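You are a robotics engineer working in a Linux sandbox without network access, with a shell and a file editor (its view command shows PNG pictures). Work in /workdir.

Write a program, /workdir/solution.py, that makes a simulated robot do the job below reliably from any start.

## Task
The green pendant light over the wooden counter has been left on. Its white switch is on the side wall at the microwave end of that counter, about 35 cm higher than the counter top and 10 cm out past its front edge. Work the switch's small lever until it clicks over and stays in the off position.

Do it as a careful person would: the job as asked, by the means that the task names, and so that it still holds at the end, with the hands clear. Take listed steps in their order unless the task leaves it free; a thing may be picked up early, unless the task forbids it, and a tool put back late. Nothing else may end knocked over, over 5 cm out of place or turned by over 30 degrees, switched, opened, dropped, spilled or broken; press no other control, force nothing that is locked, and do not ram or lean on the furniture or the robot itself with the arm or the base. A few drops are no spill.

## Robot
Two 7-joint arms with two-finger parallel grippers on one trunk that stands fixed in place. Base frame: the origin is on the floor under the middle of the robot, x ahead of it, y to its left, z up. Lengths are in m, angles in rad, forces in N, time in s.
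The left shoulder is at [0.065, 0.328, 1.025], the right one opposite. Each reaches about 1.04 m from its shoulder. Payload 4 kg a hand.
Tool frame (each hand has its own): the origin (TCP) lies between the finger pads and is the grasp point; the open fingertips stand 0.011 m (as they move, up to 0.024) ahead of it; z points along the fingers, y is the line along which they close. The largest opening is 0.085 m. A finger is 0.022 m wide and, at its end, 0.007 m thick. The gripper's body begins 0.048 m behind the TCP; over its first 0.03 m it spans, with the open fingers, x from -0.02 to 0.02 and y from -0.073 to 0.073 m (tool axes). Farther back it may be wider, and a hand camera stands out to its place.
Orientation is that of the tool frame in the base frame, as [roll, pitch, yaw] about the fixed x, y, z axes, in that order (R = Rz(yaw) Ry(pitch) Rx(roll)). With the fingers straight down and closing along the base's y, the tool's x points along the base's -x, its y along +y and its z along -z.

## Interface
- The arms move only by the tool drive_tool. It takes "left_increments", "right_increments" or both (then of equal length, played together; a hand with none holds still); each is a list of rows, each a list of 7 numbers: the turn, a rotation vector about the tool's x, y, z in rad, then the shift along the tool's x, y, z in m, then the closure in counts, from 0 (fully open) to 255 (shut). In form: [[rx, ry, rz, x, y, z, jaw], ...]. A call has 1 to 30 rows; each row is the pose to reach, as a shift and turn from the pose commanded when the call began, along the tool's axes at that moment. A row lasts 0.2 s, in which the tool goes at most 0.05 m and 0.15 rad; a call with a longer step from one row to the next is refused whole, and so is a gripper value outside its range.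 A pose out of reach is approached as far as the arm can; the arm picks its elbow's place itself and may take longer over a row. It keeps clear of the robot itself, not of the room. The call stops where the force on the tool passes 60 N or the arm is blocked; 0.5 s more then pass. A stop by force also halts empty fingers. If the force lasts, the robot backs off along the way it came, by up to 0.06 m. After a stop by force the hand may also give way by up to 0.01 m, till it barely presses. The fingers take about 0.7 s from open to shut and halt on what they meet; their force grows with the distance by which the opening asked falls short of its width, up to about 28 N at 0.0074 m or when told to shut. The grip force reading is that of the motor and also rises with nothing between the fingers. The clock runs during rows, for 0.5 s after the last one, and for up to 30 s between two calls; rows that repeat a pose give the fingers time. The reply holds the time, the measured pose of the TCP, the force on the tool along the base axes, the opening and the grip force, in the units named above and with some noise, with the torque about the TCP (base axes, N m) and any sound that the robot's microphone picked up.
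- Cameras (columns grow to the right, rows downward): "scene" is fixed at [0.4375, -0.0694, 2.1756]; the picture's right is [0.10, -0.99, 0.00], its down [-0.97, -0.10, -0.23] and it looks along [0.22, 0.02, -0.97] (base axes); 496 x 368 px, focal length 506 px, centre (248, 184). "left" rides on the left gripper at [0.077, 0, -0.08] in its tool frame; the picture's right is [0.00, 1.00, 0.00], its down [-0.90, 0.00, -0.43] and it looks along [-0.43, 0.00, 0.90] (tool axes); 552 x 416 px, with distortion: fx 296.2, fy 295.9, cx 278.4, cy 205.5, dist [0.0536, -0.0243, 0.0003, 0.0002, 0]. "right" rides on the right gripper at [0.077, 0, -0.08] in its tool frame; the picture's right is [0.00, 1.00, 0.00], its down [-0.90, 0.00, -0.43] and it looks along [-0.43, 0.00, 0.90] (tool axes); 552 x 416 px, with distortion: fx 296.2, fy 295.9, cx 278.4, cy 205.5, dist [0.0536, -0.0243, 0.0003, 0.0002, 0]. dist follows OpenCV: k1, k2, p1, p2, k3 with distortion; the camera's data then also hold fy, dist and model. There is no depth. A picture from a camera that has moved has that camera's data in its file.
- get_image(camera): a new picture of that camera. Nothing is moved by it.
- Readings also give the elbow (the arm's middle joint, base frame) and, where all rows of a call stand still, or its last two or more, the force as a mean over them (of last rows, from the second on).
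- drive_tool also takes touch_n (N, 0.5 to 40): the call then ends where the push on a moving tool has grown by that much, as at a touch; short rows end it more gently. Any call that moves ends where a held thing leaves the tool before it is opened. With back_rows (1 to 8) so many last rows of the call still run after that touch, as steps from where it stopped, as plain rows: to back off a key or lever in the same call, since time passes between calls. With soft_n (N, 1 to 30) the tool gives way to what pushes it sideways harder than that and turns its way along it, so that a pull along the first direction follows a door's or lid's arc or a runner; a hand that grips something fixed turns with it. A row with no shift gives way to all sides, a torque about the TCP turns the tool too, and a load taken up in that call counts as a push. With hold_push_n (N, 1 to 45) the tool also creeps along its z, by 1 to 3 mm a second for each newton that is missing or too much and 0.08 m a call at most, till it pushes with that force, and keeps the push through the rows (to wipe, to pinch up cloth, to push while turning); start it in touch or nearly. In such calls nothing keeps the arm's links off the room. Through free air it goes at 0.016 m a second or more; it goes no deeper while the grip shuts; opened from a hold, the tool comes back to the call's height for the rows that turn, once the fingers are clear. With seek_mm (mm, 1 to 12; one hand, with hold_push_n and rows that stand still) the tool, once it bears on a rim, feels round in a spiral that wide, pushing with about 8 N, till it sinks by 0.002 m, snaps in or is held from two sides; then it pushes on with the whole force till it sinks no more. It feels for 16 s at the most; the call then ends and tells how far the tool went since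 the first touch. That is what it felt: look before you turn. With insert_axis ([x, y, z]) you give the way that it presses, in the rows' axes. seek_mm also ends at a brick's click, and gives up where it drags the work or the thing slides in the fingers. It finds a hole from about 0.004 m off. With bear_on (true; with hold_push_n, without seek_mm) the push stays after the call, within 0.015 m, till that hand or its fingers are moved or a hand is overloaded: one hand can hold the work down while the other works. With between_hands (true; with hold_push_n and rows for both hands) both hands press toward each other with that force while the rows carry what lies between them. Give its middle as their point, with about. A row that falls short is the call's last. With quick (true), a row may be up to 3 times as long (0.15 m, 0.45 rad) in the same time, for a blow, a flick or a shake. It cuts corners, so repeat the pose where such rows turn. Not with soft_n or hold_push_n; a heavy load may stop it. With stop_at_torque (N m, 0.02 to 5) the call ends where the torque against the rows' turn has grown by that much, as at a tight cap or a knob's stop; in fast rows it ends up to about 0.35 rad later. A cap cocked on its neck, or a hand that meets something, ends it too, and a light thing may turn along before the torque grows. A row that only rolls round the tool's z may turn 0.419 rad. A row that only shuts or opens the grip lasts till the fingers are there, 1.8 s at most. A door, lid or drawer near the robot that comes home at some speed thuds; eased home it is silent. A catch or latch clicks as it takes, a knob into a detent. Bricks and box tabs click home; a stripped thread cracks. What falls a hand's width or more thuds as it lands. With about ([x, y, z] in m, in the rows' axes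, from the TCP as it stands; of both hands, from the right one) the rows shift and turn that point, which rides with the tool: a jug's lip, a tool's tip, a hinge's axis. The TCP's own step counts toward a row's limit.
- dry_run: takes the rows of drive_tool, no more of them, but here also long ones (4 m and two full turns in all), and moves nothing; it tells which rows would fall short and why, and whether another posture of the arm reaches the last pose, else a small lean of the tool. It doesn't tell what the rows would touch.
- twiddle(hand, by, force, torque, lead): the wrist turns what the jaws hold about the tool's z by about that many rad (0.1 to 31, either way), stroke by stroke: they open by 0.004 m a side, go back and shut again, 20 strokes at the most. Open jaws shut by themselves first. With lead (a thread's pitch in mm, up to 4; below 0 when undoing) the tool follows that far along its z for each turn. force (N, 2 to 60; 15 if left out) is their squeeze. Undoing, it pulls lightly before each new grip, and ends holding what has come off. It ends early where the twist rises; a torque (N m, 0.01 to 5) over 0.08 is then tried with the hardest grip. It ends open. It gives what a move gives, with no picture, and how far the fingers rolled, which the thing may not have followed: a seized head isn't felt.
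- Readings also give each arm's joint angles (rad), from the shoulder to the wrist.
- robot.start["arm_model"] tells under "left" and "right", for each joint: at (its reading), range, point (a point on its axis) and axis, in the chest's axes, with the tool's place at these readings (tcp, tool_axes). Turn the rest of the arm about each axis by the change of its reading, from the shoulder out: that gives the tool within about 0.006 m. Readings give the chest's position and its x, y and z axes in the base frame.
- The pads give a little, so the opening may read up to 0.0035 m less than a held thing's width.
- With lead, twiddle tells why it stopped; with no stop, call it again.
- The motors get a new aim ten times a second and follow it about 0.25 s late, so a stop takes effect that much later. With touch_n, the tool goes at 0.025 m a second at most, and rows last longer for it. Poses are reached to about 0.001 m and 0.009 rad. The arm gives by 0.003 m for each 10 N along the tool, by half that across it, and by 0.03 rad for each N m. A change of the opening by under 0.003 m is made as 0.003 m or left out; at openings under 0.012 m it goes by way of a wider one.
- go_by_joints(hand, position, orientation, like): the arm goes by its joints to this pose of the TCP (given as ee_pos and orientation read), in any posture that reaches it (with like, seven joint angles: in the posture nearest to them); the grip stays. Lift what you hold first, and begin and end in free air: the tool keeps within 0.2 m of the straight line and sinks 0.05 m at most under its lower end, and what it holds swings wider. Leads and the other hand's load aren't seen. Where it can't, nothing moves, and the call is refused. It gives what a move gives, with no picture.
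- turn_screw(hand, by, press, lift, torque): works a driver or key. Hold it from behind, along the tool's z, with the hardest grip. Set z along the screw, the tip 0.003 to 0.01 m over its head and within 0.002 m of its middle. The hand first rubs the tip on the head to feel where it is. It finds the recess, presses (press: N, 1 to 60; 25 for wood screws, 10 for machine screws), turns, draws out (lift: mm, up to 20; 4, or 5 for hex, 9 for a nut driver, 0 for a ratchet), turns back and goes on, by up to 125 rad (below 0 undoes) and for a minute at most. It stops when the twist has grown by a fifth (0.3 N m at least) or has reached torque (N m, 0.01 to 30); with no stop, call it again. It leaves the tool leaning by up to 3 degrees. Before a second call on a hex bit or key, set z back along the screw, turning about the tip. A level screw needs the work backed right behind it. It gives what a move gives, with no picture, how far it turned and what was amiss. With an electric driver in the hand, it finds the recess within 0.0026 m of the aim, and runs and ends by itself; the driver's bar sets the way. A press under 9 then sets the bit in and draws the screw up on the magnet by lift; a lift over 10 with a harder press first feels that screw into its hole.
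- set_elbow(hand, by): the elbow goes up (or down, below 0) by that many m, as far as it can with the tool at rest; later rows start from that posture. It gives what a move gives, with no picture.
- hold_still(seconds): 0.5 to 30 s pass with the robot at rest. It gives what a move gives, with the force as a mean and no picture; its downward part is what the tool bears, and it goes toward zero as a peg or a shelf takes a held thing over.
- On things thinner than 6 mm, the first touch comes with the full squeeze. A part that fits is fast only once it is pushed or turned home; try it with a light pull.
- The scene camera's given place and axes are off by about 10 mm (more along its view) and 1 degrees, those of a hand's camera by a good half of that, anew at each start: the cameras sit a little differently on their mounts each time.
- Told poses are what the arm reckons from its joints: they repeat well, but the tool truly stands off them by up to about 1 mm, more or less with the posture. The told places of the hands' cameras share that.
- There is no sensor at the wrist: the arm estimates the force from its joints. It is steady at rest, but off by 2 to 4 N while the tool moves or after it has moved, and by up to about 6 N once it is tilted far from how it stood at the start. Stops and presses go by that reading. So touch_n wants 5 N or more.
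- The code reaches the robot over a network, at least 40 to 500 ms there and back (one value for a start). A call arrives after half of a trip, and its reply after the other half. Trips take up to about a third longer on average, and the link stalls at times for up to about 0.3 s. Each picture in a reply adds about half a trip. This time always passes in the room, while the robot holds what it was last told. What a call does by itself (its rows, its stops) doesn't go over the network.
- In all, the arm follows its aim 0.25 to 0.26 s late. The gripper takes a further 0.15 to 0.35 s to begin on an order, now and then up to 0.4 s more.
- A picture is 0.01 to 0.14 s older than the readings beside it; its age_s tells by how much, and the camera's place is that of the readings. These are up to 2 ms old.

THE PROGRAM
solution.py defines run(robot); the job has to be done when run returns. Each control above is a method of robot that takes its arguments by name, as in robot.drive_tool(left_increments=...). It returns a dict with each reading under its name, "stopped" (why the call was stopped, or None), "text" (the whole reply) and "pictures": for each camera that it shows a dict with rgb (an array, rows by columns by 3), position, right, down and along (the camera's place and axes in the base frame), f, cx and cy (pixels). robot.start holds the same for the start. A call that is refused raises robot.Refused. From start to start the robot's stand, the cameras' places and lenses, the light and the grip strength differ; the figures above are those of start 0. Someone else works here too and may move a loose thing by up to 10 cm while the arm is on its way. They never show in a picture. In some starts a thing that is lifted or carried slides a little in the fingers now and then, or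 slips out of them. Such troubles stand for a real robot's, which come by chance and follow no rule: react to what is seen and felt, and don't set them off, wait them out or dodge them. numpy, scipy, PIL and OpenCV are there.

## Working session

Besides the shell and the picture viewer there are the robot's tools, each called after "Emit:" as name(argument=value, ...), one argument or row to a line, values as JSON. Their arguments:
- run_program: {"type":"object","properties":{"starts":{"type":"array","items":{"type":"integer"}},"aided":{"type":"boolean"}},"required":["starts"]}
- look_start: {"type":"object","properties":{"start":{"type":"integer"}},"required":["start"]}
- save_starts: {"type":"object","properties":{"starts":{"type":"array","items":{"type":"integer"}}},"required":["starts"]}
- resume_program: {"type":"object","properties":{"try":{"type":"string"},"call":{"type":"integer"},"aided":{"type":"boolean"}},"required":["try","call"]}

Start 0 reads:
time_s: 0.0
left_ee_pos: [0.3742, 0.3355, 1.1289]
left_orientation: [3.14, 0.002, 3.141]
left_wrist_force: [0.0, 0.0, 0.0]
left_moment: [0.0, 0.0, 0.0]
left_width: 0.0851
left_grasp_force: 0.1
left_joint angles: [1.906, -0.579, 1.162, 1.621, 0.539, 1.747, 2.435]
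left_elbow: [0.143, 0.5403, 1.3801]
right_ee_pos: [0.3739, -0.3353, 1.1292]
right_orientation: [3.14, 0.0, -3.142]
right_wrist_force: [0.0, 0.0, 0.0]
right_moment: [0.0, 0.0, 0.0]
right_width: 0.0851
right_grasp_force: 0.0
right_joint angles: [2.04, -0.733, 1.047, 1.618, 0.653, 1.873, 2.238]
right_elbow: [0.1929, -0.5741, 1.341]
chest position: [-0.0, -0.0, 1.0248]
chest axes: [[1.0, 0.0, 0.0], [0.0, 1.0, 0.0], [0.0, 0.0, 1.0]]
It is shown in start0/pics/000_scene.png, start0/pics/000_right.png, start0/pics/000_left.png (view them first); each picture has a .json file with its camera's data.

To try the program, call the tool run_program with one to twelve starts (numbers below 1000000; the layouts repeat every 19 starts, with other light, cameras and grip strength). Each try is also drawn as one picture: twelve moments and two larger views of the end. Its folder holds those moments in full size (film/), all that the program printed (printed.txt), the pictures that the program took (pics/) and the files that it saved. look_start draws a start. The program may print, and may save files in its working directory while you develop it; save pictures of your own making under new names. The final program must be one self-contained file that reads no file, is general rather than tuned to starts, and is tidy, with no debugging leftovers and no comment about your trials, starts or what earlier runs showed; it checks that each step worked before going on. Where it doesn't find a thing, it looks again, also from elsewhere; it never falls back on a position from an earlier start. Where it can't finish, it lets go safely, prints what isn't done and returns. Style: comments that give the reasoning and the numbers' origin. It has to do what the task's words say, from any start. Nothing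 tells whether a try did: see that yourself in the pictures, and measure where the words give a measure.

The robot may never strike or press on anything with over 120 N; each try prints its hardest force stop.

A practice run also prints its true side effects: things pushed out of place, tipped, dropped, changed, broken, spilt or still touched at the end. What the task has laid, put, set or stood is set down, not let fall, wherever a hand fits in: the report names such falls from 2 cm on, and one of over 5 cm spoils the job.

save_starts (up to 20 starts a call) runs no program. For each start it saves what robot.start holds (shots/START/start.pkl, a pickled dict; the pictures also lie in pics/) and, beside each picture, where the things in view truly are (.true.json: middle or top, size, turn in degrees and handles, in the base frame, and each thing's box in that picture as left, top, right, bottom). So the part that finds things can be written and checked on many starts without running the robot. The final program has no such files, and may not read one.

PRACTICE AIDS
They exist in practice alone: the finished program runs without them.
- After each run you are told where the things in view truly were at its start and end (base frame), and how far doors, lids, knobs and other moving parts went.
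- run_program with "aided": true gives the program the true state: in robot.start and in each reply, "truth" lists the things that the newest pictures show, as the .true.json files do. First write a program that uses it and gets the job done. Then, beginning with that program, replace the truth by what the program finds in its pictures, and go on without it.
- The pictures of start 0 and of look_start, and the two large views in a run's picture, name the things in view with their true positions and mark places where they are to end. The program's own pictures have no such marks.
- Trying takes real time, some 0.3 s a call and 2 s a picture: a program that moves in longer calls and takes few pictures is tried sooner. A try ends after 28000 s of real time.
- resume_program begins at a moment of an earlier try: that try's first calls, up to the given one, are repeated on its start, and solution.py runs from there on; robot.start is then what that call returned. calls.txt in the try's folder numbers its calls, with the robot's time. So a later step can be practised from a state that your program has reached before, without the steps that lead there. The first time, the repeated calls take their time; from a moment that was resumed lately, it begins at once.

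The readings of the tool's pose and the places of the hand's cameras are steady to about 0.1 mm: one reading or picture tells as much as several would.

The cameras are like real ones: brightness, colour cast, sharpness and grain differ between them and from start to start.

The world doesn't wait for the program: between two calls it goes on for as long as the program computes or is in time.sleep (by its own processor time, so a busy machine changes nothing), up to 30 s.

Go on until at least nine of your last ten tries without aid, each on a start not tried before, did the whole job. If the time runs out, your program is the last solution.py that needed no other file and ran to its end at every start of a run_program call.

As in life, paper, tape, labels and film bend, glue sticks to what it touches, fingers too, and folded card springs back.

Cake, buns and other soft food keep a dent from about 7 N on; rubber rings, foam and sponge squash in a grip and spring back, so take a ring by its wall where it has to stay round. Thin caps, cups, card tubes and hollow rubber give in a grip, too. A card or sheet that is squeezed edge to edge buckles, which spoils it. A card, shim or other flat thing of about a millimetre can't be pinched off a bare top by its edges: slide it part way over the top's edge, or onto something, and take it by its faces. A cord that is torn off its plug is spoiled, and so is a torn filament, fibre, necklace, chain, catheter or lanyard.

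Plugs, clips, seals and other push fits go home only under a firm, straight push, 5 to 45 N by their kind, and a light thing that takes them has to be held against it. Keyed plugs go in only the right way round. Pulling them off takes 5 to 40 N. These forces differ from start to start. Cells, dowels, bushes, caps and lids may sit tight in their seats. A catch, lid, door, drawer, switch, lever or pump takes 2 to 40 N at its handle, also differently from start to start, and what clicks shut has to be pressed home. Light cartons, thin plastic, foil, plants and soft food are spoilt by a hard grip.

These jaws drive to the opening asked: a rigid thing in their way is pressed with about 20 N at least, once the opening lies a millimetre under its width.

```bash
cd /workdir; ls -laR . | head -50; cat start0/pics/*.json
```

```text
.:
total 16
drwxr-xr-x  4 agent agent 4096 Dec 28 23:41 .
drwxr-xr-x 22 root  root  4096 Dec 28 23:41 ..
drwxr-xr-x  2 agent agent 4096 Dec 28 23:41 pics
drwxr-xr-x  3 agent agent 4096 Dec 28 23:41 start0

./pics:
total 8
drwxr-xr-x 2 agent agent 4096 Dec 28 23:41 .
drwxr-xr-x 4 agent agent 4096 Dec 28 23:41 ..

./start0:
total 12
drwxr-xr-x 3 agent agent 4096 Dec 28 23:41 .
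drwxr-xr-x 4 agent agent 4096 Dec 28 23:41 ..
drwxr-xr-x 2 agent agent 4096 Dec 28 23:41 pics

./start0/pics:
total 948
drwxr-xr-x 2 agent agent   4096 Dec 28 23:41 .
drwxr-xr-x 3 agent agent   4096 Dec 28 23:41 ..
-rw-r--r-- 1 agent agent    270 Jan  1  1970 000_left.json
-rw-r--r-- 1 agent agent 296615 Jan  1  1970 000_left.png
-rw-r--r-- 1 agent agent    273 Jan  1  1970 000_right.json
-rw-r--r-- 1 agent agent 349110 Jan  1  1970 000_right.png
-rw-r--r-- 1 agent agent    198 Jan  1  1970 000_scene.json
-rw-r--r-- 1 agent agent 295294 Jan  1  1970 000_scene.png
{"position": [0.2979, 0.3352, 1.21], "right": [0.0001, 1.0, 0.0019], "down": [0.9024, -0.0009, 0.4308], "along": [0.4308, 0.0017, -0.9024], "f": 296.2, "cx": 278.4, "cy": 205.5, "fy": 295.9, "dist": [0.0536, -0.0243, 0.0003, 0.0002, 0], "model": "radial", "age_s": 0.04}{"position": [0.2973, -0.3363, 1.208], "right": [0.0003, 1.0, 0.0004], "down": [0.9029, -0.0005, 0.4299], "along": [0.4299, 0.0003, -0.9029], "f": 296.2, "cx": 278.4, "cy": 205.5, "fy": 295.9, "dist": [0.0536, -0.0243, 0.0003, 0.0002, 0], "model": "radial", "age_s": 0.049}{"position": [0.4375, -0.0694, 2.1756], "right": [0.1025, -0.9947, 0.0], "down": [-0.969, -0.0999, -0.2259], "along": [0.2247, 0.0232, -0.9741], "f": 505.5, "cx": 248.0, "cy": 184.0, "age_s": 0.032}
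```

View /workdir/start0/pics/000_scene.png

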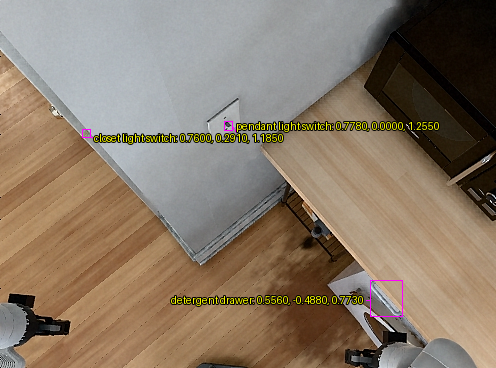

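View /workdir/start0/pics/000_right.png

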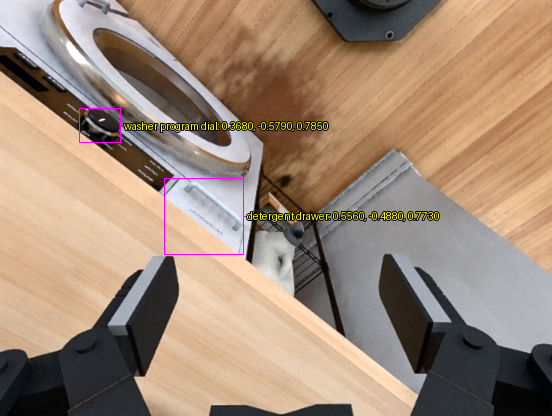

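View /workdir/start0/pics/000_left.png

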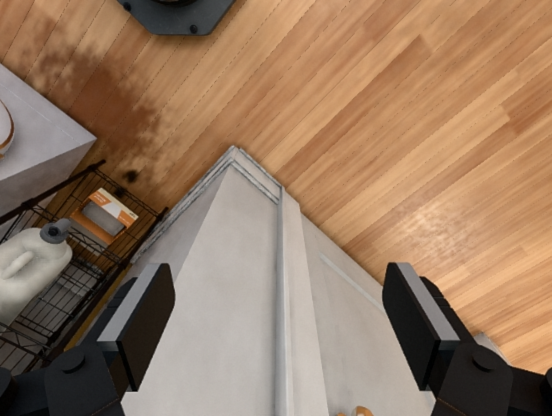

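Emit:
save_starts(
  starts=[0,1,2,3,4,5,6,7,8,9,10,11,12,13,14,15,16,17,18],
)

```text
shots/0: start.pkl, pics/000_scene.true.json, pics/000_right.true.json, pics/000_left.true.json
shots/1: start.pkl, pics/000_scene.true.json, pics/000_right.true.json, pics/000_left.true.json
shots/2: start.pkl, pics/000_scene.true.json, pics/000_right.true.json, pics/000_left.true.json
shots/3: start.pkl, pics/000_scene.true.json, pics/000_right.true.json, pics/000_left.true.json
shots/4: start.pkl, pics/000_scene.true.json, pics/000_right.true.json, pics/000_left.true.json
shots/5: start.pkl, pics/000_scene.true.json, pics/000_right.true.json, pics/000_left.true.json
shots/6: start.pkl, pics/000_scene.true.json, pics/000_right.true.json, pics/000_left.true.json
shots/7: start.pkl, pics/000_scene.true.json, pics/000_right.true.json, pics/000_left.true.json
shots/8: start.pkl, pics/000_scene.true.json, pics/000_right.true.json, pics/000_left.true.json
shots/9: start.pkl, pics/000_scene.true.json, pics/000_right.true.json, pics/000_left.true.json
shots/10: start.pkl, pics/000_scene.true.json, pics/000_right.true.json, pics/000_left.true.json
shots/11: start.pkl, pics/000_scene.true.json, pics/000_right.true.json, pics/000_left.true.json
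shots/12: start.pkl, pics/000_scene.true.json, pics/000_right.true.json, pics/000_left.true.json
shots/13: start.pkl, pics/000_scene.true.json, pics/000_right.true.json, pics/000_left.true.json
shots/14: start.pkl, pics/000_scene.true.json, pics/000_right.true.json, pics/000_left.true.json
shots/15: start.pkl, pics/000_scene.true.json, pics/000_right.true.json, pics/000_left.true.json
shots/16: start.pkl, pics/000_scene.true.json, pics/000_right.true.json, pics/000_left.true.json
shots/17: start.pkl, pics/000_scene.true.json, pics/000_right.true.json, pics/000_left.true.json
shots/18: start.pkl, pics/000_scene.true.json, pics/000_right.true.json, pics/000_left.true.json
```

```bash
cd /workdir; ls -R shots/1; cat shots/1/pics/*.true.json; python3 -c "
import pickle,pprint
s=pickle.load(open('shots/1/start.pkl','rb'))
for k,v in s.items():
    if k=='pictures':
        for c,p in v.items(): print(c,{a:(b if a!='rgb' else b.shape) for a,b in p.items()})
    else: print(k,v)
"
python3 -c "
import json
from PIL import Image
W=Image.new('RGB',(496*4,368*5))
for i in range(19):
    t=json.load(open(f'shots/{i}/pics/000_scene.true.json'))
    print(i,t)
    W.paste(Image.open(f'shots/{i}/pics/000_scene.png'),(496*(i%4),368*(i//4)))
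W.save('all_scene.png')
"; nproc
```

```text
shots/1:
pics
start.pkl

shots/1/pics:
000_left.json
000_left.png
000_left.true.json
000_right.json
000_right.png
000_right.true.json
000_scene.json
000_scene.png
000_scene.true.json
{"time_s": 0.0, "things": [{"name": "pendant light switch", "centre": [0.707, 0.0, 1.255], "handles": [[0.703, -0.004, 1.258]], "moves": "turns", "axis": [-0.71, 0.71, 0.0], "pivot": [0.714, 0.007, 1.25], "now": 25.0, "shut_open": [-25.0, 25.0]}, {"name": "detergent drawer", "centre": [0.485, -0.488, 0.773], "handles": [[0.432, -0.434, 0.766]], "moves": "slides", "axis": [-0.71, 0.71, 0.0], "now": 0.0, "shut_open": [0.0, 0.15]}, {"name": "microwave time dial", "centre": [0.673, -0.608, 1.136], "handles": [[0.671, -0.606, 1.136]], "moves": "turns", "axis": [0.71, -0.71, 0.0], "pivot": [0.68, -0.614, 1.136], "now": 0.0, "shut_open": [0.0, 300.0]}, {"name": "microwave power dial", "centre": [0.673, -0.608, 1.026], "handles": [[0.672, -0.607, 1.026]], "moves": "turns", "axis": [0.71, -0.71, 0.0], "pivot": [0.68, -0.614, 1.026], "now": 120.0, "shut_open": [0.0, 120.0]}, {"name": "washer program dial", "centre": [0.297, -0.579, 0.785], "handles": [[0.295, -0.576, 0.785]], "moves": "turns", "axis": [0.71, -0.71, 0.0], "pivot": [0.306, -0.588, 0.785], "now": 0.0, "shut_open": [0.0, 315.0]}, {"name": "microwave start button", "centre": [0.662, -0.631, 0.964], "handles": [[0.66, -0.629, 0.964]], "moves": "slides", "axis": [0.71, -0.71, 0.0], "now": -0.0, "shut_open": [0.0, 0.002]}, {"name": "microwave stop button", "centre": [0.696, -0.597, 0.964], "handles": [[0.694, -0.595, 0.964]], "moves": "slides", "axis": [0.71, -0.71, 0.0], "now": -0.0, "shut_open": [0.0, 0.002]}]}{"time_s": 0.0, "things": [{"name": "pendant light switch", "centre": [0.707, 0.0, 1.255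], "handles": [[0.703, -0.004, 1.258]], "moves": "turns", "axis": [-0.71, 0.71, 0.0], "pivot": [0.714, 0.007, 1.25], "now": 25.0, "shut_open": [-25.0, 25.0]}, {"name": "detergent drawer", "centre": [0.485, -0.488, 0.773], "handles": [[0.432, -0.434, 0.766]], "moves": "slides", "axis": [-0.71, 0.71, 0.0], "now": 0.0, "shut_open": [0.0, 0.15], "box": [155, 135, 239, 210]}, {"name": "microwave time dial", "centre": [0.673, -0.608, 1.136], "handles": [[0.671, -0.606, 1.136]], "moves": "turns", "axis": [0.71, -0.71, 0.0], "pivot": [0.68, -0.614, 1.136], "now": 0.0, "shut_open": [0.0, 300.0]}, {"name": "microwave power dial", "centre": [0.673, -0.608, 1.026], "handles": [[0.672, -0.607, 1.026]], "moves": "turns", "axis": [0.71, -0.71, 0.0], "pivot": [0.68, -0.614, 1.026], "now": 120.0, "shut_open": [0.0, 120.0]}, {"name": "washer program dial", "centre": [0.297, -0.579, 0.785], "handles": [[0.295, -0.576, 0.785]], "moves": "turns", "axis": [0.71, -0.71, 0.0], "pivot": [0.306, -0.588, 0.785], "now": 0.0, "shut_open": [0.0, 315.0], "box": [53, 45, 100, 85]}, {"name": "microwave start button", "centre": [0.662, -0.631, 0.964], "handles": [[0.66, -0.629, 0.964]], "moves": "slides", "axis": [0.71, -0.71, 0.0], "now": -0.0, "shut_open": [0.0, 0.002]}, {"name": "microwave stop button", "centre": [0.696, -0.597, 0.964], "handles": [[0.694, -0.595, 0.964]], "moves": "slides", "axis": [0.71, -0.71, 0.0], "now": -0.0, "shut_open": [0.0, 0.002]}]}{"time_s": 0.0, "things": [{"name": "pendant light switch", "centre": [0.707, 0.0, 1.255], "handles": [[0.703, -0.004, 1.258]], "moves": "turns", "axis": [-0.71, 0.71, 0.0], "pivot": [0.714, 0.007, 1.25], "now": 25.0, "shut_open": [-25.0, 25.0], "box": [139, 237, 148, 246]}, {"name": "detergent drawer", "centre": [0.485, -0.488, 0.773], "handles":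 [[0.432, -0.434, 0.766]], "moves": "slides", "axis": [-0.71, 0.71, 0.0], "now": 0.0, "shut_open": [0.0, 0.15], "box": [268, 134, 306, 164]}, {"name": "microwave time dial", "centre": [0.673, -0.608, 1.136], "handles": [[0.671, -0.606, 1.136]], "moves": "turns", "axis": [0.71, -0.71, 0.0], "pivot": [0.68, -0.614, 1.136], "now": 0.0, "shut_open": [0.0, 300.0], "box": [205, 7, 223, 24]}, {"name": "microwave power dial", "centre": [0.673, -0.608, 1.026], "handles": [[0.672, -0.607, 1.026]], "moves": "turns", "axis": [0.71, -0.71, 0.0], "pivot": [0.68, -0.614, 1.026], "now": 120.0, "shut_open": [0.0, 120.0], "box": [211, 37, 222, 48]}, {"name": "washer program dial", "centre": [0.297, -0.579, 0.785], "handles": [[0.295, -0.576, 0.785]], "moves": "turns", "axis": [0.71, -0.71, 0.0], "pivot": [0.306, -0.588, 0.785], "now": 0.0, "shut_open": [0.0, 315.0]}, {"name": "microwave start button", "centre": [0.662, -0.631, 0.964], "handles": [[0.66, -0.629, 0.964]], "moves": "slides", "axis": [0.71, -0.71, 0.0], "now": -0.0, "shut_open": [0.0, 0.002], "box": [218, 45, 229, 56]}, {"name": "microwave stop button", "centre": [0.696, -0.597, 0.964], "handles": [[0.694, -0.595, 0.964]], "moves": "slides", "axis": [0.71, -0.71, 0.0], "now": -0.0, "shut_open": [0.0, 0.002], "box": [204, 54, 216, 65]}]}stopped None
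text time_s: 0.0
left_ee_pos: [0.3736, 0.3357, 1.1291]
left_orientation: [3.141, 0.0, 3.141]
left_wrist_force: [0.0, 0.0, 0.0]
left_moment: [0.0, 0.0, 0.0]
left_width: 0.0853
left_grasp_force: 0.0
left_joint angles: [1.904, -0.581, 1.161, 1.62, 0.538, 1.749, 2.435]
left_elbow: [0.1421, 0.541, 1.3799]
right_ee_pos: [0.3736, -0.3353, 1.1291]
right_orientation: [3.14, 0.0, 3.141]
right_wrist_force: [0.0, 0.0, 0.0]
right_moment: [0.0, 0.0, 0.0]
right_width: 0.0853
right_grasp_force: 0.0
right_joint angles: [2.039, -0.733, 1.047, 1.618, 0.653, 1.873, 2.238]
right_elbow: [0.1929, -0.5741, 1.341]
chest position: [-0.0, 0.0, 1.0247]
chest axes: [[1.0, 0.0, 0.0], [0.0, 1.0, 0.0], [0.0, 0.0, 1.0]]
time_s 0.0
left_ee_pos [0.3736, 0.3357, 1.1291]
left_orientation [3.141, 0.0, 3.141]
left_wrist_force [0.0, 0.0, 0.0]
left_moment [0.0, 0.0, 0.0]
left_width 0.0853
left_grasp_force 0.0
left_joint angles [1.904, -0.581, 1.161, 1.62, 0.538, 1.749, 2.435]
left_elbow [0.1421, 0.541, 1.3799]
right_ee_pos [0.3736, -0.3353, 1.1291]
right_orientation [3.14, 0.0, 3.141]
right_wrist_force [0.0, 0.0, 0.0]
right_moment [0.0, 0.0, 0.0]
right_width 0.0853
right_grasp_force 0.0
right_joint angles [2.039, -0.733, 1.047, 1.618, 0.653, 1.873, 2.238]
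right_elbow [0.1929, -0.5741, 1.341]
chest position [-0.0, 0.0, 1.0247]
chest axes [[1.0, 0.0, 0.0], [0.0, 1.0, 0.0], [0.0, 0.0, 1.0]]
scene {'position': array([0.492 , 0.1829, 2.1483]), 'right': array([-0.9901, -0.1401,  0.    ]), 'down': array([-0.132 ,  0.9327, -0.3357]), 'along': array([ 0.047 , -0.3324, -0.942 ]), 'f': 505.5, 'cx': 248.0, 'cy': 184.0, 'age_s': 0.127, 'rgb': (368, 496, 3)}
right {'position': array([ 0.2965, -0.3344,  1.2082]), 'right': array([1.e-04, 1.e+00, 6.e-04]), 'down': array([ 9.024e-01, -4.000e-04,  4.310e-01]), 'along': array([ 4.310e-01,  5.000e-04, -9.024e-01]), 'f': 296.2, 'cx': 278.4, 'cy': 205.5, 'fy': 295.9, 'dist': array([ 0.0536, -0.0243,  0.0003,  0.0002,  0.    ]), 'model': 'radial', 'age_s': 0.137, 'rgb': (416, 552, 3)}
left {'position': array([0.2959, 0.336 , 1.2103]), 'right': array([1.e-04, 1.e+00, 3.e-04]), 'down': array([ 9.023e-01, -3.000e-04,  4.311e-01]), 'along': array([ 4.311e-01,  2.000e-04, -9.023e-01]), 'f': 296.2, 'cx': 278.4, 'cy': 205.5, 'fy': 295.9, 'dist': array([ 0.0536, -0.0243,  0.0003,  0.0002,  0.    ]), 'model': 'radial', 'age_s': 0.125, 'rgb': (416, 552, 3)}
arm_model {'left': {'at': [1.90346, -0.5805, 1.16064, 1.62036, 0.53739, 1.74865, 2.43473], 'range': [[-3.05433, 3.05433], [-2.19911, 2.19911], [-3.05433, 3.05433], [0.03491, 2.53073], [-3.05433, 3.05433], [-2.04204, 2.04204], [-3.05433, 3.05433]], 'point': [[0.06, 0.33, -0.1284], [0.0651, 0.3282, 0.0], [0.1088, 0.4352, 0.1759], [0.1425, 0.5405, 0.355], [0.2944, 0.4034, 0.3951], [0.3735, 0.3355, 0.4139], [0.3735, 0.3355, 0.2464]], 'axis': [[0.0, 0.0, -1.0], [0.9452, -0.3266, 0.0], [0.1791, 0.5184, 0.8361], [0.6273, 0.5945, -0.503], [0.7481, -0.6396, 0.177], [0.6497, 0.7602, 0.0009], [0.0006, 0.0006, -1.0]], 'slides': [False, False, False, False, False,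 False, False], 'tcp': [0.3736, 0.3356, 0.1044], 'tool_axes': [[-1.0, 0.0003, -0.0006], [0.0003, 1.0, 0.0006], [0.0006, 0.0006, -1.0]]}, 'right': {'at': [2.03907, -0.73356, 1.0472, 1.61809, 0.6531, 1.87361, 2.23716], 'range': [[-3.05433, 3.05433], [-2.19911, 2.19911], [-3.05433, 3.05433], [0.03491, 2.53073], [-3.05433, 3.05433], [-2.04204, 2.04204], [-3.05433, 3.05433]], 'point': [[0.06, -0.33, -0.1284], [0.0648, -0.3276, 0.0], [0.1341, -0.4504, 0.1563], [0.193, -0.5739, 0.3162], [0.3113, -0.4154, 0.3823], [0.3737, -0.3358, 0.414], [0.3736, -0.3356, 0.2466]], 'axis': [[0.0, 0.0, 1.0], [-0.8923, -0.4514, 0.0], [-0.3022, 0.5975, -0.7428], [-0.7365, 0.3483, 0.5798], [-0.5902, -0.7497, -0.2993], [-0.7858, 0.6185, 0.0001], [-0.0006, -0.001, 1.0]], 'slides': [False, False, False, False, False, False, False], 'tcp': [0.3737, -0.3354, 0.1045], 'tool_axes': [[-1.0, 0.0005, -0.0006], [0.0005, 1.0, 0.001], [0.0006, 0.001, -1.0]]}}
0 {'time_s': 0.0, 'things': [{'name': 'pendant light switch', 'centre': [0.778, 0.0, 1.255], 'handles': [[0.773, -0.004, 1.258]], 'moves': 'turns', 'axis': [-0.71, 0.71, 0.0], 'pivot': [0.785, 0.007, 1.25], 'now': 25.0, 'shut_open': [-25.0, 25.0], 'box': [224, 121, 232, 130]}, {'name': 'closet light switch', 'centre': [0.76, 0.291, 1.185], 'handles': [[0.756, 0.295, 1.182]], 'moves': 'turns', 'axis': [0.71, 0.71, 0.0], 'pivot': [0.767, 0.284, 1.19], 'now': -25.0, 'shut_open': [-25.0, 25.0], 'box': [82, 129, 90, 137]}, {'name': 'washer program dial', 'centre': [0.368, -0.579, 0.785], 'handles': [[0.366, -0.576, 0.785]], 'moves': 'turns', 'axis': [0.71, -0.71, 0.0], 'pivot': [0.377, -0.588, 0.785], 'now': 0.0, 'shut_open': [0.0, 315.0]}, {'name': 'detergent drawer', 'centre': [0.556, -0.488, 0.773], 'handles': [[0.502, -0.434, 0.766]], 'moves': 'slides', 'axis':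 [-0.71, 0.71, 0.0], 'now': 0.0, 'shut_open': [0.0, 0.15], 'box': [370, 280, 402, 316]}]}
1 {'time_s': 0.0, 'things': [{'name': 'pendant light switch', 'centre': [0.707, 0.0, 1.255], 'handles': [[0.703, -0.004, 1.258]], 'moves': 'turns', 'axis': [-0.71, 0.71, 0.0], 'pivot': [0.714, 0.007, 1.25], 'now': 25.0, 'shut_open': [-25.0, 25.0], 'box': [139, 237, 148, 246]}, {'name': 'detergent drawer', 'centre': [0.485, -0.488, 0.773], 'handles': [[0.432, -0.434, 0.766]], 'moves': 'slides', 'axis': [-0.71, 0.71, 0.0], 'now': 0.0, 'shut_open': [0.0, 0.15], 'box': [268, 134, 306, 164]}, {'name': 'microwave time dial', 'centre': [0.673, -0.608, 1.136], 'handles': [[0.671, -0.606, 1.136]], 'moves': 'turns', 'axis': [0.71, -0.71, 0.0], 'pivot': [0.68, -0.614, 1.136], 'now': 0.0, 'shut_open': [0.0, 300.0], 'box': [205, 7, 223, 24]}, {'name': 'microwave power dial', 'centre': [0.673, -0.608, 1.026], 'handles': [[0.672, -0.607, 1.026]], 'moves': 'turns', 'axis': [0.71, -0.71, 0.0], 'pivot': [0.68, -0.614, 1.026], 'now': 120.0, 'shut_open': [0.0, 120.0], 'box': [211, 37, 222, 48]}, {'name': 'washer program dial', 'centre': [0.297, -0.579, 0.785], 'handles': [[0.295, -0.576, 0.785]], 'moves': 'turns', 'axis': [0.71, -0.71, 0.0], 'pivot': [0.306, -0.588, 0.785], 'now': 0.0, 'shut_open': [0.0, 315.0]}, {'name': 'microwave start button', 'centre': [0.662, -0.631, 0.964], 'handles': [[0.66, -0.629, 0.964]], 'moves': 'slides', 'axis': [0.71, -0.71, 0.0], 'now': -0.0, 'shut_open': [0.0, 0.002], 'box': [218, 45, 229, 56]}, {'name': 'microwave stop button', 'centre': [0.696, -0.597, 0.964], 'handles': [[0.694, -0.595, 0.964]], 'moves': 'slides', 'axis': [0.71, -0.71, 0.0], 'now': -0.0, 'shut_open': [0.0, 0.002], 'box': [204, 54, 216, 65]}]}
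2 {'time_s': 0.0, 'things': [{'name': 'pendant light switch', 'centre': [0.742, 0.035, 1.255], 'handles': [[0.738, 0.031, 1.258]], 'moves': 'turns', 'axis': [-0.71, 0.71, 0.0], 'pivot': [0.75, 0.042, 1.25], 'now': 25.0, 'shut_open': [-25.0, 25.0], 'box': [326, 295, 336, 306]}, {'name': 'detergent drawer', 'centre': [0.521, -0.452, 0.773], 'handles': [[0.467, -0.398, 0.766]], 'moves': 'slides', 'axis': [-0.71, 0.71, 0.0], 'now': 0.0, 'shut_open': [0.0, 0.15]}, {'name': 'washer program dial', 'centre': [0.332, -0.543, 0.785], 'handles': [[0.33, -0.541, 0.785]], 'moves': 'turns', 'axis': [0.71, -0.71, 0.0], 'pivot': [0.342, -0.552, 0.785], 'now': 0.0, 'shut_open': [0.0, 315.0]}, {'name': 'microwave time dial', 'centre': [0.708, -0.572, 1.136], 'handles': [[0.706, -0.571, 1.136]], 'moves': 'turns', 'axis': [0.71, -0.71, 0.0], 'pivot': [0.715, -0.579, 1.136], 'now': 0.0, 'shut_open': [0.0, 300.0], 'box': [0, 249, 19, 271]}, {'name': 'microwave power dial', 'centre': [0.709, -0.573, 1.026], 'handles': [[0.707, -0.571, 1.026]], 'moves': 'turns', 'axis': [0.71, -0.71, 0.0], 'pivot': [0.715, -0.579, 1.026], 'now': 120.0, 'shut_open': [0.0, 120.0], 'box': [25, 253, 39, 267]}, {'name': 'microwave start button', 'centre': [0.697, -0.595, 0.964], 'handles': [[0.696, -0.594, 0.964]], 'moves': 'slides', 'axis': [0.71, -0.71, 0.0], 'now': -0.0, 'shut_open': [0.0, 0.002], 'box': [29, 247, 43, 259]}]}
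3 {'time_s': 0.0, 'things': [{'name': 'pendant light switch', 'centre': [0.778, 0.0, 1.255], 'handles': [[0.773, -0.004, 1.258]], 'moves': 'turns', 'axis': [-0.71, 0.71, 0.0], 'pivot': [0.785, 0.007, 1.25], 'now': 25.0, 'shut_open': [-25.0, 25.0], 'box': [334, 163, 340, 171]}, {'name': 'closet light switch', 'centre': [0.76, 0.291, 1.185], 'handles': [[0.756, 0.295, 1.182]], 'moves': 'turns', 'axis': [0.71, 0.71, 0.0], 'pivot': [0.767, 0.284, 1.19], 'now': -25.0, 'shut_open': [-25.0, 25.0], 'box': [215, 126, 222, 132]}, {'name': 'washer program dial', 'centre': [0.368, -0.579, 0.785], 'handles': [[0.366, -0.576, 0.785]], 'moves': 'turns', 'axis': [0.71, -0.71, 0.0], 'pivot': [0.377, -0.588, 0.785], 'now': 0.0, 'shut_open': [0.0, 315.0]}, {'name': 'detergent drawer', 'centre': [0.556, -0.488, 0.773], 'handles': [[0.502, -0.434, 0.766]], 'moves': 'slides', 'axis': [-0.71, 0.71, 0.0], 'now': 0.0, 'shut_open': [0.0, 0.15]}]}
4 {'time_s': 0.0, 'things': [{'name': 'pendant light switch', 'centre': [0.707, 0.0, 1.255], 'handles': [[0.703, -0.004, 1.258]], 'moves': 'turns', 'axis': [-0.71, 0.71, 0.0], 'pivot': [0.714, 0.007, 1.25], 'now': 25.0, 'shut_open': [-25.0, 25.0], 'box': [321, 312, 331, 323]}, {'name': 'detergent drawer', 'centre': [0.485, -0.488, 0.773], 'handles': [[0.432, -0.434, 0.766]], 'moves': 'slides', 'axis': [-0.71, 0.71, 0.0], 'now': 0.0, 'shut_open': [0.0, 0.15]}, {'name': 'microwave time dial', 'centre': [0.673, -0.608, 1.136], 'handles': [[0.671, -0.606, 1.136]], 'moves': 'turns', 'axis': [0.71, -0.71, 0.0], 'pivot': [0.68, -0.614, 1.136], 'now': 0.0, 'shut_open': [0.0, 300.0], 'box': [0, 273, 8, 291]}, {'name': 'microwave power dial', 'centre': [0.673, -0.608, 1.026], 'handles': [[0.672, -0.607, 1.026]], 'moves': 'turns', 'axis': [0.71, -0.71, 0.0], 'pivot':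 [0.68, -0.614, 1.026], 'now': 120.0, 'shut_open': [0.0, 120.0], 'box': [14, 275, 28, 288]}, {'name': 'washer program dial', 'centre': [0.297, -0.579, 0.785], 'handles': [[0.295, -0.576, 0.785]], 'moves': 'turns', 'axis': [0.71, -0.71, 0.0], 'pivot': [0.306, -0.588, 0.785], 'now': 0.0, 'shut_open': [0.0, 315.0]}, {'name': 'microwave start button', 'centre': [0.662, -0.631, 0.964], 'handles': [[0.66, -0.629, 0.964]], 'moves': 'slides', 'axis': [0.71, -0.71, 0.0], 'now': -0.0, 'shut_open': [0.0, 0.002], 'box': [18, 268, 32, 281]}, {'name': 'microwave stop button', 'centre': [0.696, -0.597, 0.964], 'handles': [[0.694, -0.595, 0.964]], 'moves': 'slides', 'axis': [0.71, -0.71, 0.0], 'now': -0.0, 'shut_open': [0.0, 0.002], 'box': [31, 284, 45, 297]}]}
< truncated lines 63-65 >
...0.0], 'pivot': [0.697, 0.284, 1.19], 'now': -25.0, 'shut_open': [-25.0, 25.0], 'box': [76, 151, 85, 160]}, {'name': 'detergent drawer', 'centre': [0.485, -0.488, 0.773], 'handles': [[0.432, -0.434, 0.766]], 'moves': 'slides', 'axis': [-0.71, 0.71, 0.0], 'now': 0.0, 'shut_open': [0.0, 0.15], 'box': [375, 263, 398, 290]}, {'name': 'microwave power dial', 'centre': [0.673, -0.608, 1.026], 'handles': [[0.672, -0.607, 1.026]], 'moves': 'turns', 'axis': [0.71, -0.71, 0.0], 'pivot': [0.68, -0.614, 1.026], 'now': 120.0, 'shut_open': [0.0, 120.0], 'box': [479, 163, 492, 175]}, {'name': 'washer program dial', 'centre': [0.297, -0.579, 0.785], 'handles': [[0.295, -0.576, 0.785]], 'moves': 'turns', 'axis': [0.71, -0.71, 0.0], 'pivot': [0.306, -0.588, 0.785], 'now': 0.0, 'shut_open': [0.0, 315.0], 'box': [454, 332, 466, 344]}, {'name': 'microwave start button', 'centre': [0.662, -0.631, 0.964], 'handles': [[0.66, -0.629, 0.964]], 'moves': 'slides', 'axis': [0.71, -0.71, 0.0], 'now': -0.0, 'shut_open': [0.0, 0.002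], 'box': [475, 176, 491, 188]}, {'name': 'microwave stop button', 'centre': [0.696, -0.597, 0.964], 'handles': [[0.694, -0.595, 0.964]], 'moves': 'slides', 'axis': [0.71, -0.71, 0.0], 'now': -0.0, 'shut_open': [0.0, 0.002], 'box': [459, 163, 475, 175]}]}
8 {'time_s': 0.0, 'things': [{'name': 'pendant light switch', 'centre': [0.742, 0.035, 1.255], 'handles': [[0.738, 0.031, 1.258]], 'moves': 'turns', 'axis': [-0.71, 0.71, 0.0], 'pivot': [0.75, 0.042, 1.25], 'now': 25.0, 'shut_open': [-25.0, 25.0], 'box': [234, 141, 241, 148]}, {'name': 'closet light switch', 'centre': [0.724, 0.326, 1.185], 'handles': [[0.72, 0.33, 1.182]], 'moves': 'turns', 'axis': [0.71, 0.71, 0.0], 'pivot': [0.732, 0.319, 1.19], 'now': -25.0, 'shut_open': [-25.0, 25.0], 'box': [106, 142, 114, 150]}, {'name': 'detergent drawer', 'centre': [0.521, -0.452, 0.773], 'handles': [[0.467, -0.398, 0.766]], 'moves': 'slides', 'axis': [-0.71, 0.71, 0.0], 'now': 0.0, 'shut_open': [0.0, 0.15], 'box': [366, 324, 384, 351]}, {'name': 'washer program dial', 'centre': [0.332, -0.543, 0.785], 'handles': [[0.33, -0.541, 0.785]], 'moves': 'turns', 'axis': [0.71, -0.71, 0.0], 'pivot': [0.342, -0.552, 0.785], 'now': 0.0, 'shut_open': [0.0, 315.0]}, {'name': 'microwave power dial', 'centre': [0.709, -0.573, 1.026], 'handles': [[0.707, -0.571, 1.026]], 'moves': 'turns', 'axis': [0.71, -0.71, 0.0], 'pivot': [0.715, -0.579, 1.026], 'now': 120.0, 'shut_open': [0.0, 120.0], 'box': [480, 240, 493, 252]}, {'name': 'microwave start button', 'centre': [0.697, -0.595, 0.964], 'handles': [[0.696, -0.594, 0.964]], 'moves': 'slides', 'axis': [0.71, -0.71, 0.0], 'now': -0.0, 'shut_open': [0.0, 0.002], 'box': [477, 254, 491, 268]}]}
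9 {'time_s': 0.0, 'things': [{'name': 'pendant light switch', 'centre': [0.778, 0.0, 1.255], 'handles': [[0.773, -0.004, 1.258]], 'moves': 'turns', 'axis': [-0.71, 0.71, 0.0], 'pivot': [0.785, 0.007, 1.25], 'now': 25.0, 'shut_open': [-25.0, 25.0], 'box': [319, 303, 329, 312]}, {'name': 'washer program dial', 'centre': [0.368, -0.579, 0.785], 'handles': [[0.366, -0.576, 0.785]], 'moves': 'turns', 'axis': [0.71, -0.71, 0.0], 'pivot': [0.377, -0.588, 0.785], 'now': 0.0, 'shut_open': [0.0, 315.0]}, {'name': 'detergent drawer', 'centre': [0.556, -0.488, 0.773], 'handles': [[0.502, -0.434, 0.766]], 'moves': 'slides', 'axis': [-0.71, 0.71, 0.0], 'now': 0.0, 'shut_open': [0.0, 0.15], 'box': [98, 235, 129, 253]}]}
10 {'time_s': 0.0, 'things': [{'name': 'pendant light switch', 'centre': [0.707, 0.0, 1.255], 'handles': [[0.703, -0.004, 1.258]], 'moves': 'turns', 'axis': [-0.71, 0.71, 0.0], 'pivot': [0.714, 0.007, 1.25], 'now': 25.0, 'shut_open': [-25.0, 25.0], 'box': [152, 224, 162, 233]}, {'name': 'detergent drawer', 'centre': [0.485, -0.488, 0.773], 'handles': [[0.432, -0.434, 0.766]], 'moves': 'slides', 'axis': [-0.71, 0.71, 0.0], 'now': 0.0, 'shut_open': [0.0, 0.15], 'box': [291, 137, 333, 164]}, {'name': 'microwave time dial', 'centre': [0.673, -0.608, 1.136], 'handles': [[0.671, -0.606, 1.136]], 'moves': 'turns', 'axis': [0.71, -0.71, 0.0], 'pivot': [0.68, -0.614, 1.136], 'now': 0.0, 'shut_open': [0.0, 300.0], 'box': [241, 0, 259, 18]}, {'name': 'microwave power dial', 'centre': [0.673, -0.608, 1.026], 'handles': [[0.672, -0.607, 1.026]], 'moves': 'turns', 'axis': [0.71, -0.71, 0.0], 'pivot': [0.68, -0.614, 1.026], 'now': 120.0, 'shut_open': [0.0, 120.0], 'box': [245, 31, 256, 42]}, {'name': 'washer program dial', 'centre': [0.297, -0.579, 0.785], 'handles': [[0.295, -0.576,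 0.785]], 'moves': 'turns', 'axis': [0.71, -0.71, 0.0], 'pivot': [0.306, -0.588, 0.785], 'now': 0.0, 'shut_open': [0.0, 315.0]}, {'name': 'microwave start button', 'centre': [0.662, -0.631, 0.964], 'handles': [[0.66, -0.629, 0.964]], 'moves': 'slides', 'axis': [0.71, -0.71, 0.0], 'now': -0.0, 'shut_open': [0.0, 0.002], 'box': [252, 40, 263, 51]}, {'name': 'microwave stop button', 'centre': [0.696, -0.597, 0.964], 'handles': [[0.694, -0.595, 0.964]], 'moves': 'slides', 'axis': [0.71, -0.71, 0.0], 'now': -0.0, 'shut_open': [0.0, 0.002], 'box': [237, 48, 248, 59]}]}
11 {'time_s': 0.0, 'things': [{'name': 'pendant light switch', 'centre': [0.742, 0.035, 1.255], 'handles': [[0.738, 0.031, 1.258]], 'moves': 'turns', 'axis': [-0.71, 0.71, 0.0], 'pivot': [0.75, 0.042, 1.25], 'now': 25.0, 'shut_open': [-25.0, 25.0], 'box': [238, 163, 245, 170]}, {'name': 'closet light switch', 'centre': [0.724, 0.326, 1.185], 'handles': [[0.72, 0.33, 1.182]], 'moves': 'turns', 'axis': [0.71, 0.71, 0.0], 'pivot': [0.732, 0.319, 1.19], 'now': -25.0, 'shut_open': [-25.0, 25.0], 'box': [110, 165, 118, 173]}, {'name': 'detergent drawer', 'centre': [0.521, -0.452, 0.773], 'handles': [[0.467, -0.398, 0.766]], 'moves': 'slides', 'axis': [-0.71, 0.71, 0.0], 'now': 0.0, 'shut_open': [0.0, 0.15], 'box': [373, 353, 388, 368]}, {'name': 'washer program dial', 'centre': [0.332, -0.543, 0.785], 'handles': [[0.33, -0.541, 0.785]], 'moves': 'turns', 'axis': [0.71, -0.71, 0.0], 'pivot': [0.342, -0.552, 0.785], 'now': 0.0, 'shut_open': [0.0, 315.0]}, {'name': 'microwave power dial', 'centre': [0.709, -0.573, 1.026], 'handles': [[0.707, -0.571, 1.026]], 'moves': 'turns', 'axis': [0.71, -0.71, 0.0], 'pivot': [0.715, -0.579, 1.026], 'now': 120.0, 'shut_open': [0.0, 120.0], 'box': [488, 263, 496, 276]}, {'name': 'microwave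 start button', 'centre': [0.697, -0.595, 0.964], 'handles': [[0.696, -0.594, 0.964]], 'moves': 'slides', 'axis': [0.71, -0.71, 0.0], 'now': -0.0, 'shut_open': [0.0, 0.002], 'box': [485, 278, 496, 293]}]}
12 {'time_s': 0.0, 'things': [{'name': 'pendant light switch', 'centre': [0.707, 0.0, 1.255], 'handles': [[0.703, -0.004, 1.258]], 'moves': 'turns', 'axis': [-0.71, 0.71, 0.0], 'pivot': [0.714, 0.007, 1.25], 'now': 25.0, 'shut_open': [-25.0, 25.0], 'box': [261, 109, 267, 119]}, {'name': 'detergent drawer', 'centre': [0.485, -0.488, 0.773], 'handles': [[0.432, -0.434, 0.766]], 'moves': 'slides', 'axis': [-0.71, 0.71, 0.0], 'now': 0.0, 'shut_open': [0.0, 0.15], 'box': [336, 319, 344, 342]}, {'name': 'microwave power dial', 'centre': [0.673, -0.608, 1.026], 'handles': [[0.672, -0.607, 1.026]], 'moves': 'turns', 'axis': [0.71, -0.71, 0.0], 'pivot': [0.68, -0.614, 1.026], 'now': 120.0, 'shut_open': [0.0, 120.0], 'box': [483, 292, 496, 306]}, {'name': 'washer program dial', 'centre': [0.297, -0.579, 0.785], 'handles': [[0.295, -0.576, 0.785]], 'moves': 'turns', 'axis': [0.71, -0.71, 0.0], 'pivot': [0.306, -0.588, 0.785], 'now': 0.0, 'shut_open': [0.0, 315.0]}, {'name': 'microwave start button', 'centre': [0.662, -0.631, 0.964], 'handles': [[0.66, -0.629, 0.964]], 'moves': 'slides', 'axis': [0.71, -0.71, 0.0], 'now': -0.0, 'shut_open': [0.0, 0.002], 'box': [477, 300, 487, 316]}, {'name': 'microwave stop button', 'centre': [0.696, -0.597, 0.964], 'handles': [[0.694, -0.595, 0.964]], 'moves': 'slides', 'axis': [0.71, -0.71, 0.0], 'now': -0.0, 'shut_open': [0.0, 0.002], 'box': [470, 280, 480, 295]}]}
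13 {'time_s': 0.0, 'things': [{'name': 'pendant light switch', 'centre': [0.742, 0.035, 1.255], 'handles': [[0.738, 0.031, 1.258]], 'moves': 'turns', 'axis': [-0.71, 0.71, 0.0], 'pivot': [0.75, 0.042, 1.25], 'now': 25.0, 'shut_open': [-25.0, 25.0], 'box': [335, 157, 341, 164]}, {'name': 'detergent drawer', 'centre': [0.521, -0.452, 0.773], 'handles': [[0.467, -0.398, 0.766]], 'moves': 'slides', 'axis': [-0.71, 0.71, 0.0], 'now': 0.0, 'shut_open': [0.0, 0.15]}, {'name': 'washer program dial', 'centre': [0.332, -0.543, 0.785], 'handles': [[0.33, -0.541, 0.785]], 'moves': 'turns', 'axis': [0.71, -0.71, 0.0], 'pivot': [0.342, -0.552, 0.785], 'now': 0.0, 'shut_open': [0.0, 315.0]}]}
14 {'time_s': 0.0, 'things': [{'name': 'detergent drawer', 'centre': [0.521, -0.452, 0.773], 'handles': [[0.467, -0.398, 0.766]], 'moves': 'slides', 'axis': [-0.71, 0.71, 0.0], 'now': 0.0, 'shut_open': [0.0, 0.15]}, {'name': 'washer program dial', 'centre': [0.332, -0.543, 0.785], 'handles': [[0.33, -0.541, 0.785]], 'moves': 'turns', 'axis': [0.71, -0.71, 0.0], 'pivot': [0.342, -0.552, 0.785], 'now': 0.0, 'shut_open': [0.0, 315.0]}]}
15 {'time_s': 0.0, 'things': [{'name': 'pendant light switch', 'centre': [0.742, 0.035, 1.255], 'handles': [[0.738, 0.031, 1.258]], 'moves': 'turns', 'axis': [-0.71, 0.71, 0.0], 'pivot': [0.75, 0.042, 1.25], 'now': 25.0, 'shut_open': [-25.0, 25.0], 'box': [226, 101, 234, 110]}, {'name': 'detergent drawer', 'centre': [0.521, -0.452, 0.773], 'handles': [[0.467, -0.398, 0.766]], 'moves': 'slides', 'axis': [-0.71, 0.71, 0.0], 'now': 0.0, 'shut_open': [0.0, 0.15], 'box': [351, 269, 375, 305]}, {'name': 'washer program dial', 'centre': [0.332, -0.543, 0.785], 'handles': [[0.33, -0.541, 0.785]], 'moves': 'turns', 'axis': [0.71, -0.71, 0.0], 'pivot': [0.342, -0.552, 0.785], 'now':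 0.0, 'shut_open': [0.0, 315.0]}, {'name': 'microwave power dial', 'centre': [0.709, -0.573, 1.026], 'handles': [[0.707, -0.571, 1.026]], 'moves': 'turns', 'axis': [0.71, -0.71, 0.0], 'pivot': [0.715, -0.579, 1.026], 'now': 120.0, 'shut_open': [0.0, 120.0], 'box': [480, 204, 493, 217]}, {'name': 'microwave start button', 'centre': [0.697, -0.595, 0.964], 'handles': [[0.696, -0.594, 0.964]], 'moves': 'slides', 'axis': [0.71, -0.71, 0.0], 'now': -0.0, 'shut_open': [0.0, 0.002], 'box': [474, 213, 487, 227]}]}
16 {'time_s': 0.0, 'things': [{'name': 'pendant light switch', 'centre': [0.742, 0.035, 1.255], 'handles': [[0.738, 0.031, 1.258]], 'moves': 'turns', 'axis': [-0.71, 0.71, 0.0], 'pivot': [0.75, 0.042, 1.25], 'now': 25.0, 'shut_open': [-25.0, 25.0], 'box': [255, 135, 261, 144]}, {'name': 'detergent drawer', 'centre': [0.521, -0.452, 0.773], 'handles': [[0.467, -0.398, 0.766]], 'moves': 'slides', 'axis': [-0.71, 0.71, 0.0], 'now': 0.0, 'shut_open': [0.0, 0.15], 'box': [346, 353, 353, 368]}, {'name': 'washer program dial', 'centre': [0.332, -0.543, 0.785], 'handles': [[0.33, -0.541, 0.785]], 'moves': 'turns', 'axis': [0.71, -0.71, 0.0], 'pivot': [0.342, -0.552, 0.785], 'now': 0.0, 'shut_open': [0.0, 315.0]}, {'name': 'microwave power dial', 'centre': [0.709, -0.573, 1.026], 'handles': [[0.707, -0.571, 1.026]], 'moves': 'turns', 'axis': [0.71, -0.71, 0.0], 'pivot': [0.715, -0.579, 1.026], 'now': 120.0, 'shut_open': [0.0, 120.0], 'box': [490, 305, 496, 318]}, {'name': 'microwave start button', 'centre': [0.697, -0.595, 0.964], 'handles': [[0.696, -0.594, 0.964]], 'moves': 'slides', 'axis': [0.71, -0.71, 0.0], 'now': -0.0, 'shut_open': [0.0, 0.002], 'box': [485, 316, 496, 333]}]}
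17 {'time_s': 0.0, 'things': [{'name': 'pendant light switch', 'centre': [0.742, 0.035, 1.255], 'handles': [[0.738, 0.031, 1.258]], 'moves': 'turns', 'axis': [-0.71, 0.71, 0.0], 'pivot': [0.75, 0.042, 1.25], 'now': 25.0, 'shut_open': [-25.0, 25.0], 'box': [230, 156, 238, 163]}, {'name': 'closet light switch', 'centre': [0.724, 0.326, 1.185], 'handles': [[0.72, 0.33, 1.182]], 'moves': 'turns', 'axis': [0.71, 0.71, 0.0], 'pivot': [0.732, 0.319, 1.19], 'now': -25.0, 'shut_open': [-25.0, 25.0], 'box': [95, 175, 103, 184]}, {'name': 'detergent drawer', 'centre': [0.521, -0.452, 0.773], 'handles': [[0.467, -0.398, 0.766]], 'moves': 'slides', 'axis': [-0.71, 0.71, 0.0], 'now': 0.0, 'shut_open': [0.0, 0.15], 'box': [381, 317, 415, 350]}, {'name': 'washer program dial', 'centre': [0.332, -0.543, 0.785], 'handles': [[0.33, -0.541, 0.785]], 'moves': 'turns', 'axis': [0.71, -0.71, 0.0], 'pivot': [0.342, -0.552, 0.785], 'now': 0.0, 'shut_open': [0.0, 315.0]}, {'name': 'microwave power dial', 'centre': [0.709, -0.573, 1.026], 'handles': [[0.707, -0.571, 1.026]], 'moves': 'turns', 'axis': [0.71, -0.71, 0.0], 'pivot': [0.715, -0.579, 1.026], 'now': 120.0, 'shut_open': [0.0, 120.0], 'box': [484, 217, 496, 229]}, {'name': 'microwave start button', 'centre': [0.697, -0.595, 0.964], 'handles': [[0.696, -0.594, 0.964]], 'moves': 'slides', 'axis': [0.71, -0.71, 0.0], 'now': -0.0, 'shut_open': [0.0, 0.002], 'box': [481, 231, 496, 244]}]}
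18 {'time_s': 0.0, 'things': [{'name': 'pendant light switch', 'centre': [0.742, 0.035, 1.255], 'handles': [[0.738, 0.031, 1.258]], 'moves': 'turns', 'axis': [-0.71, 0.71, 0.0], 'pivot': [0.75, 0.042, 1.25], 'now': 25.0, 'shut_open': [-25.0, 25.0], 'box': [216, 165, 224, 172]}, {'name': 'closet light switch', 'centre': [0.724, 0.326, 1.185], 'handles': [[0.72, 0.33, 1.182]], 'moves': 'turns', 'axis': [0.71, 0.71, 0.0], 'pivot': [0.732, 0.319, 1.19], 'now': -25.0, 'shut_open': [-25.0, 25.0], 'box': [83, 184, 91, 192]}, {'name': 'detergent drawer', 'centre': [0.521, -0.452, 0.773], 'handles': [[0.467, -0.398, 0.766]], 'moves': 'slides', 'axis': [-0.71, 0.71, 0.0], 'now': 0.0, 'shut_open': [0.0, 0.15], 'box': [365, 321, 397, 352]}, {'name': 'washer program dial', 'centre': [0.332, -0.543, 0.785], 'handles': [[0.33, -0.541, 0.785]], 'moves': 'turns', 'axis': [0.71, -0.71, 0.0], 'pivot': [0.342, -0.552, 0.785], 'now': 0.0, 'shut_open': [0.0, 315.0]}, {'name': 'microwave time dial', 'centre': [0.708, -0.572, 1.136], 'handles': [[0.706, -0.571, 1.136]], 'moves': 'turns', 'axis': [0.71, -0.71, 0.0], 'pivot': [0.715, -0.579, 1.136], 'now': 0.0, 'shut_open': [0.0, 300.0], 'box': [478, 200, 496, 219]}, {'name': 'microwave power dial', 'centre': [0.709, -0.573, 1.026], 'handles': [[0.707, -0.571, 1.026]], 'moves': 'turns', 'axis': [0.71, -0.71, 0.0], 'pivot': [0.715, -0.579, 1.026], 'now': 120.0, 'shut_open': [0.0, 120.0], 'box': [463, 222, 476, 233]}, {'name': 'microwave start button', 'centre': [0.697, -0.595, 0.964], 'handles': [[0.696, -0.594, 0.964]], 'moves': 'slides', 'axis': [0.71, -0.71, 0.0], 'now': -0.0, 'shut_open': [0.0, 0.002], 'box': [461, 236, 475, 248]}]}
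2
```

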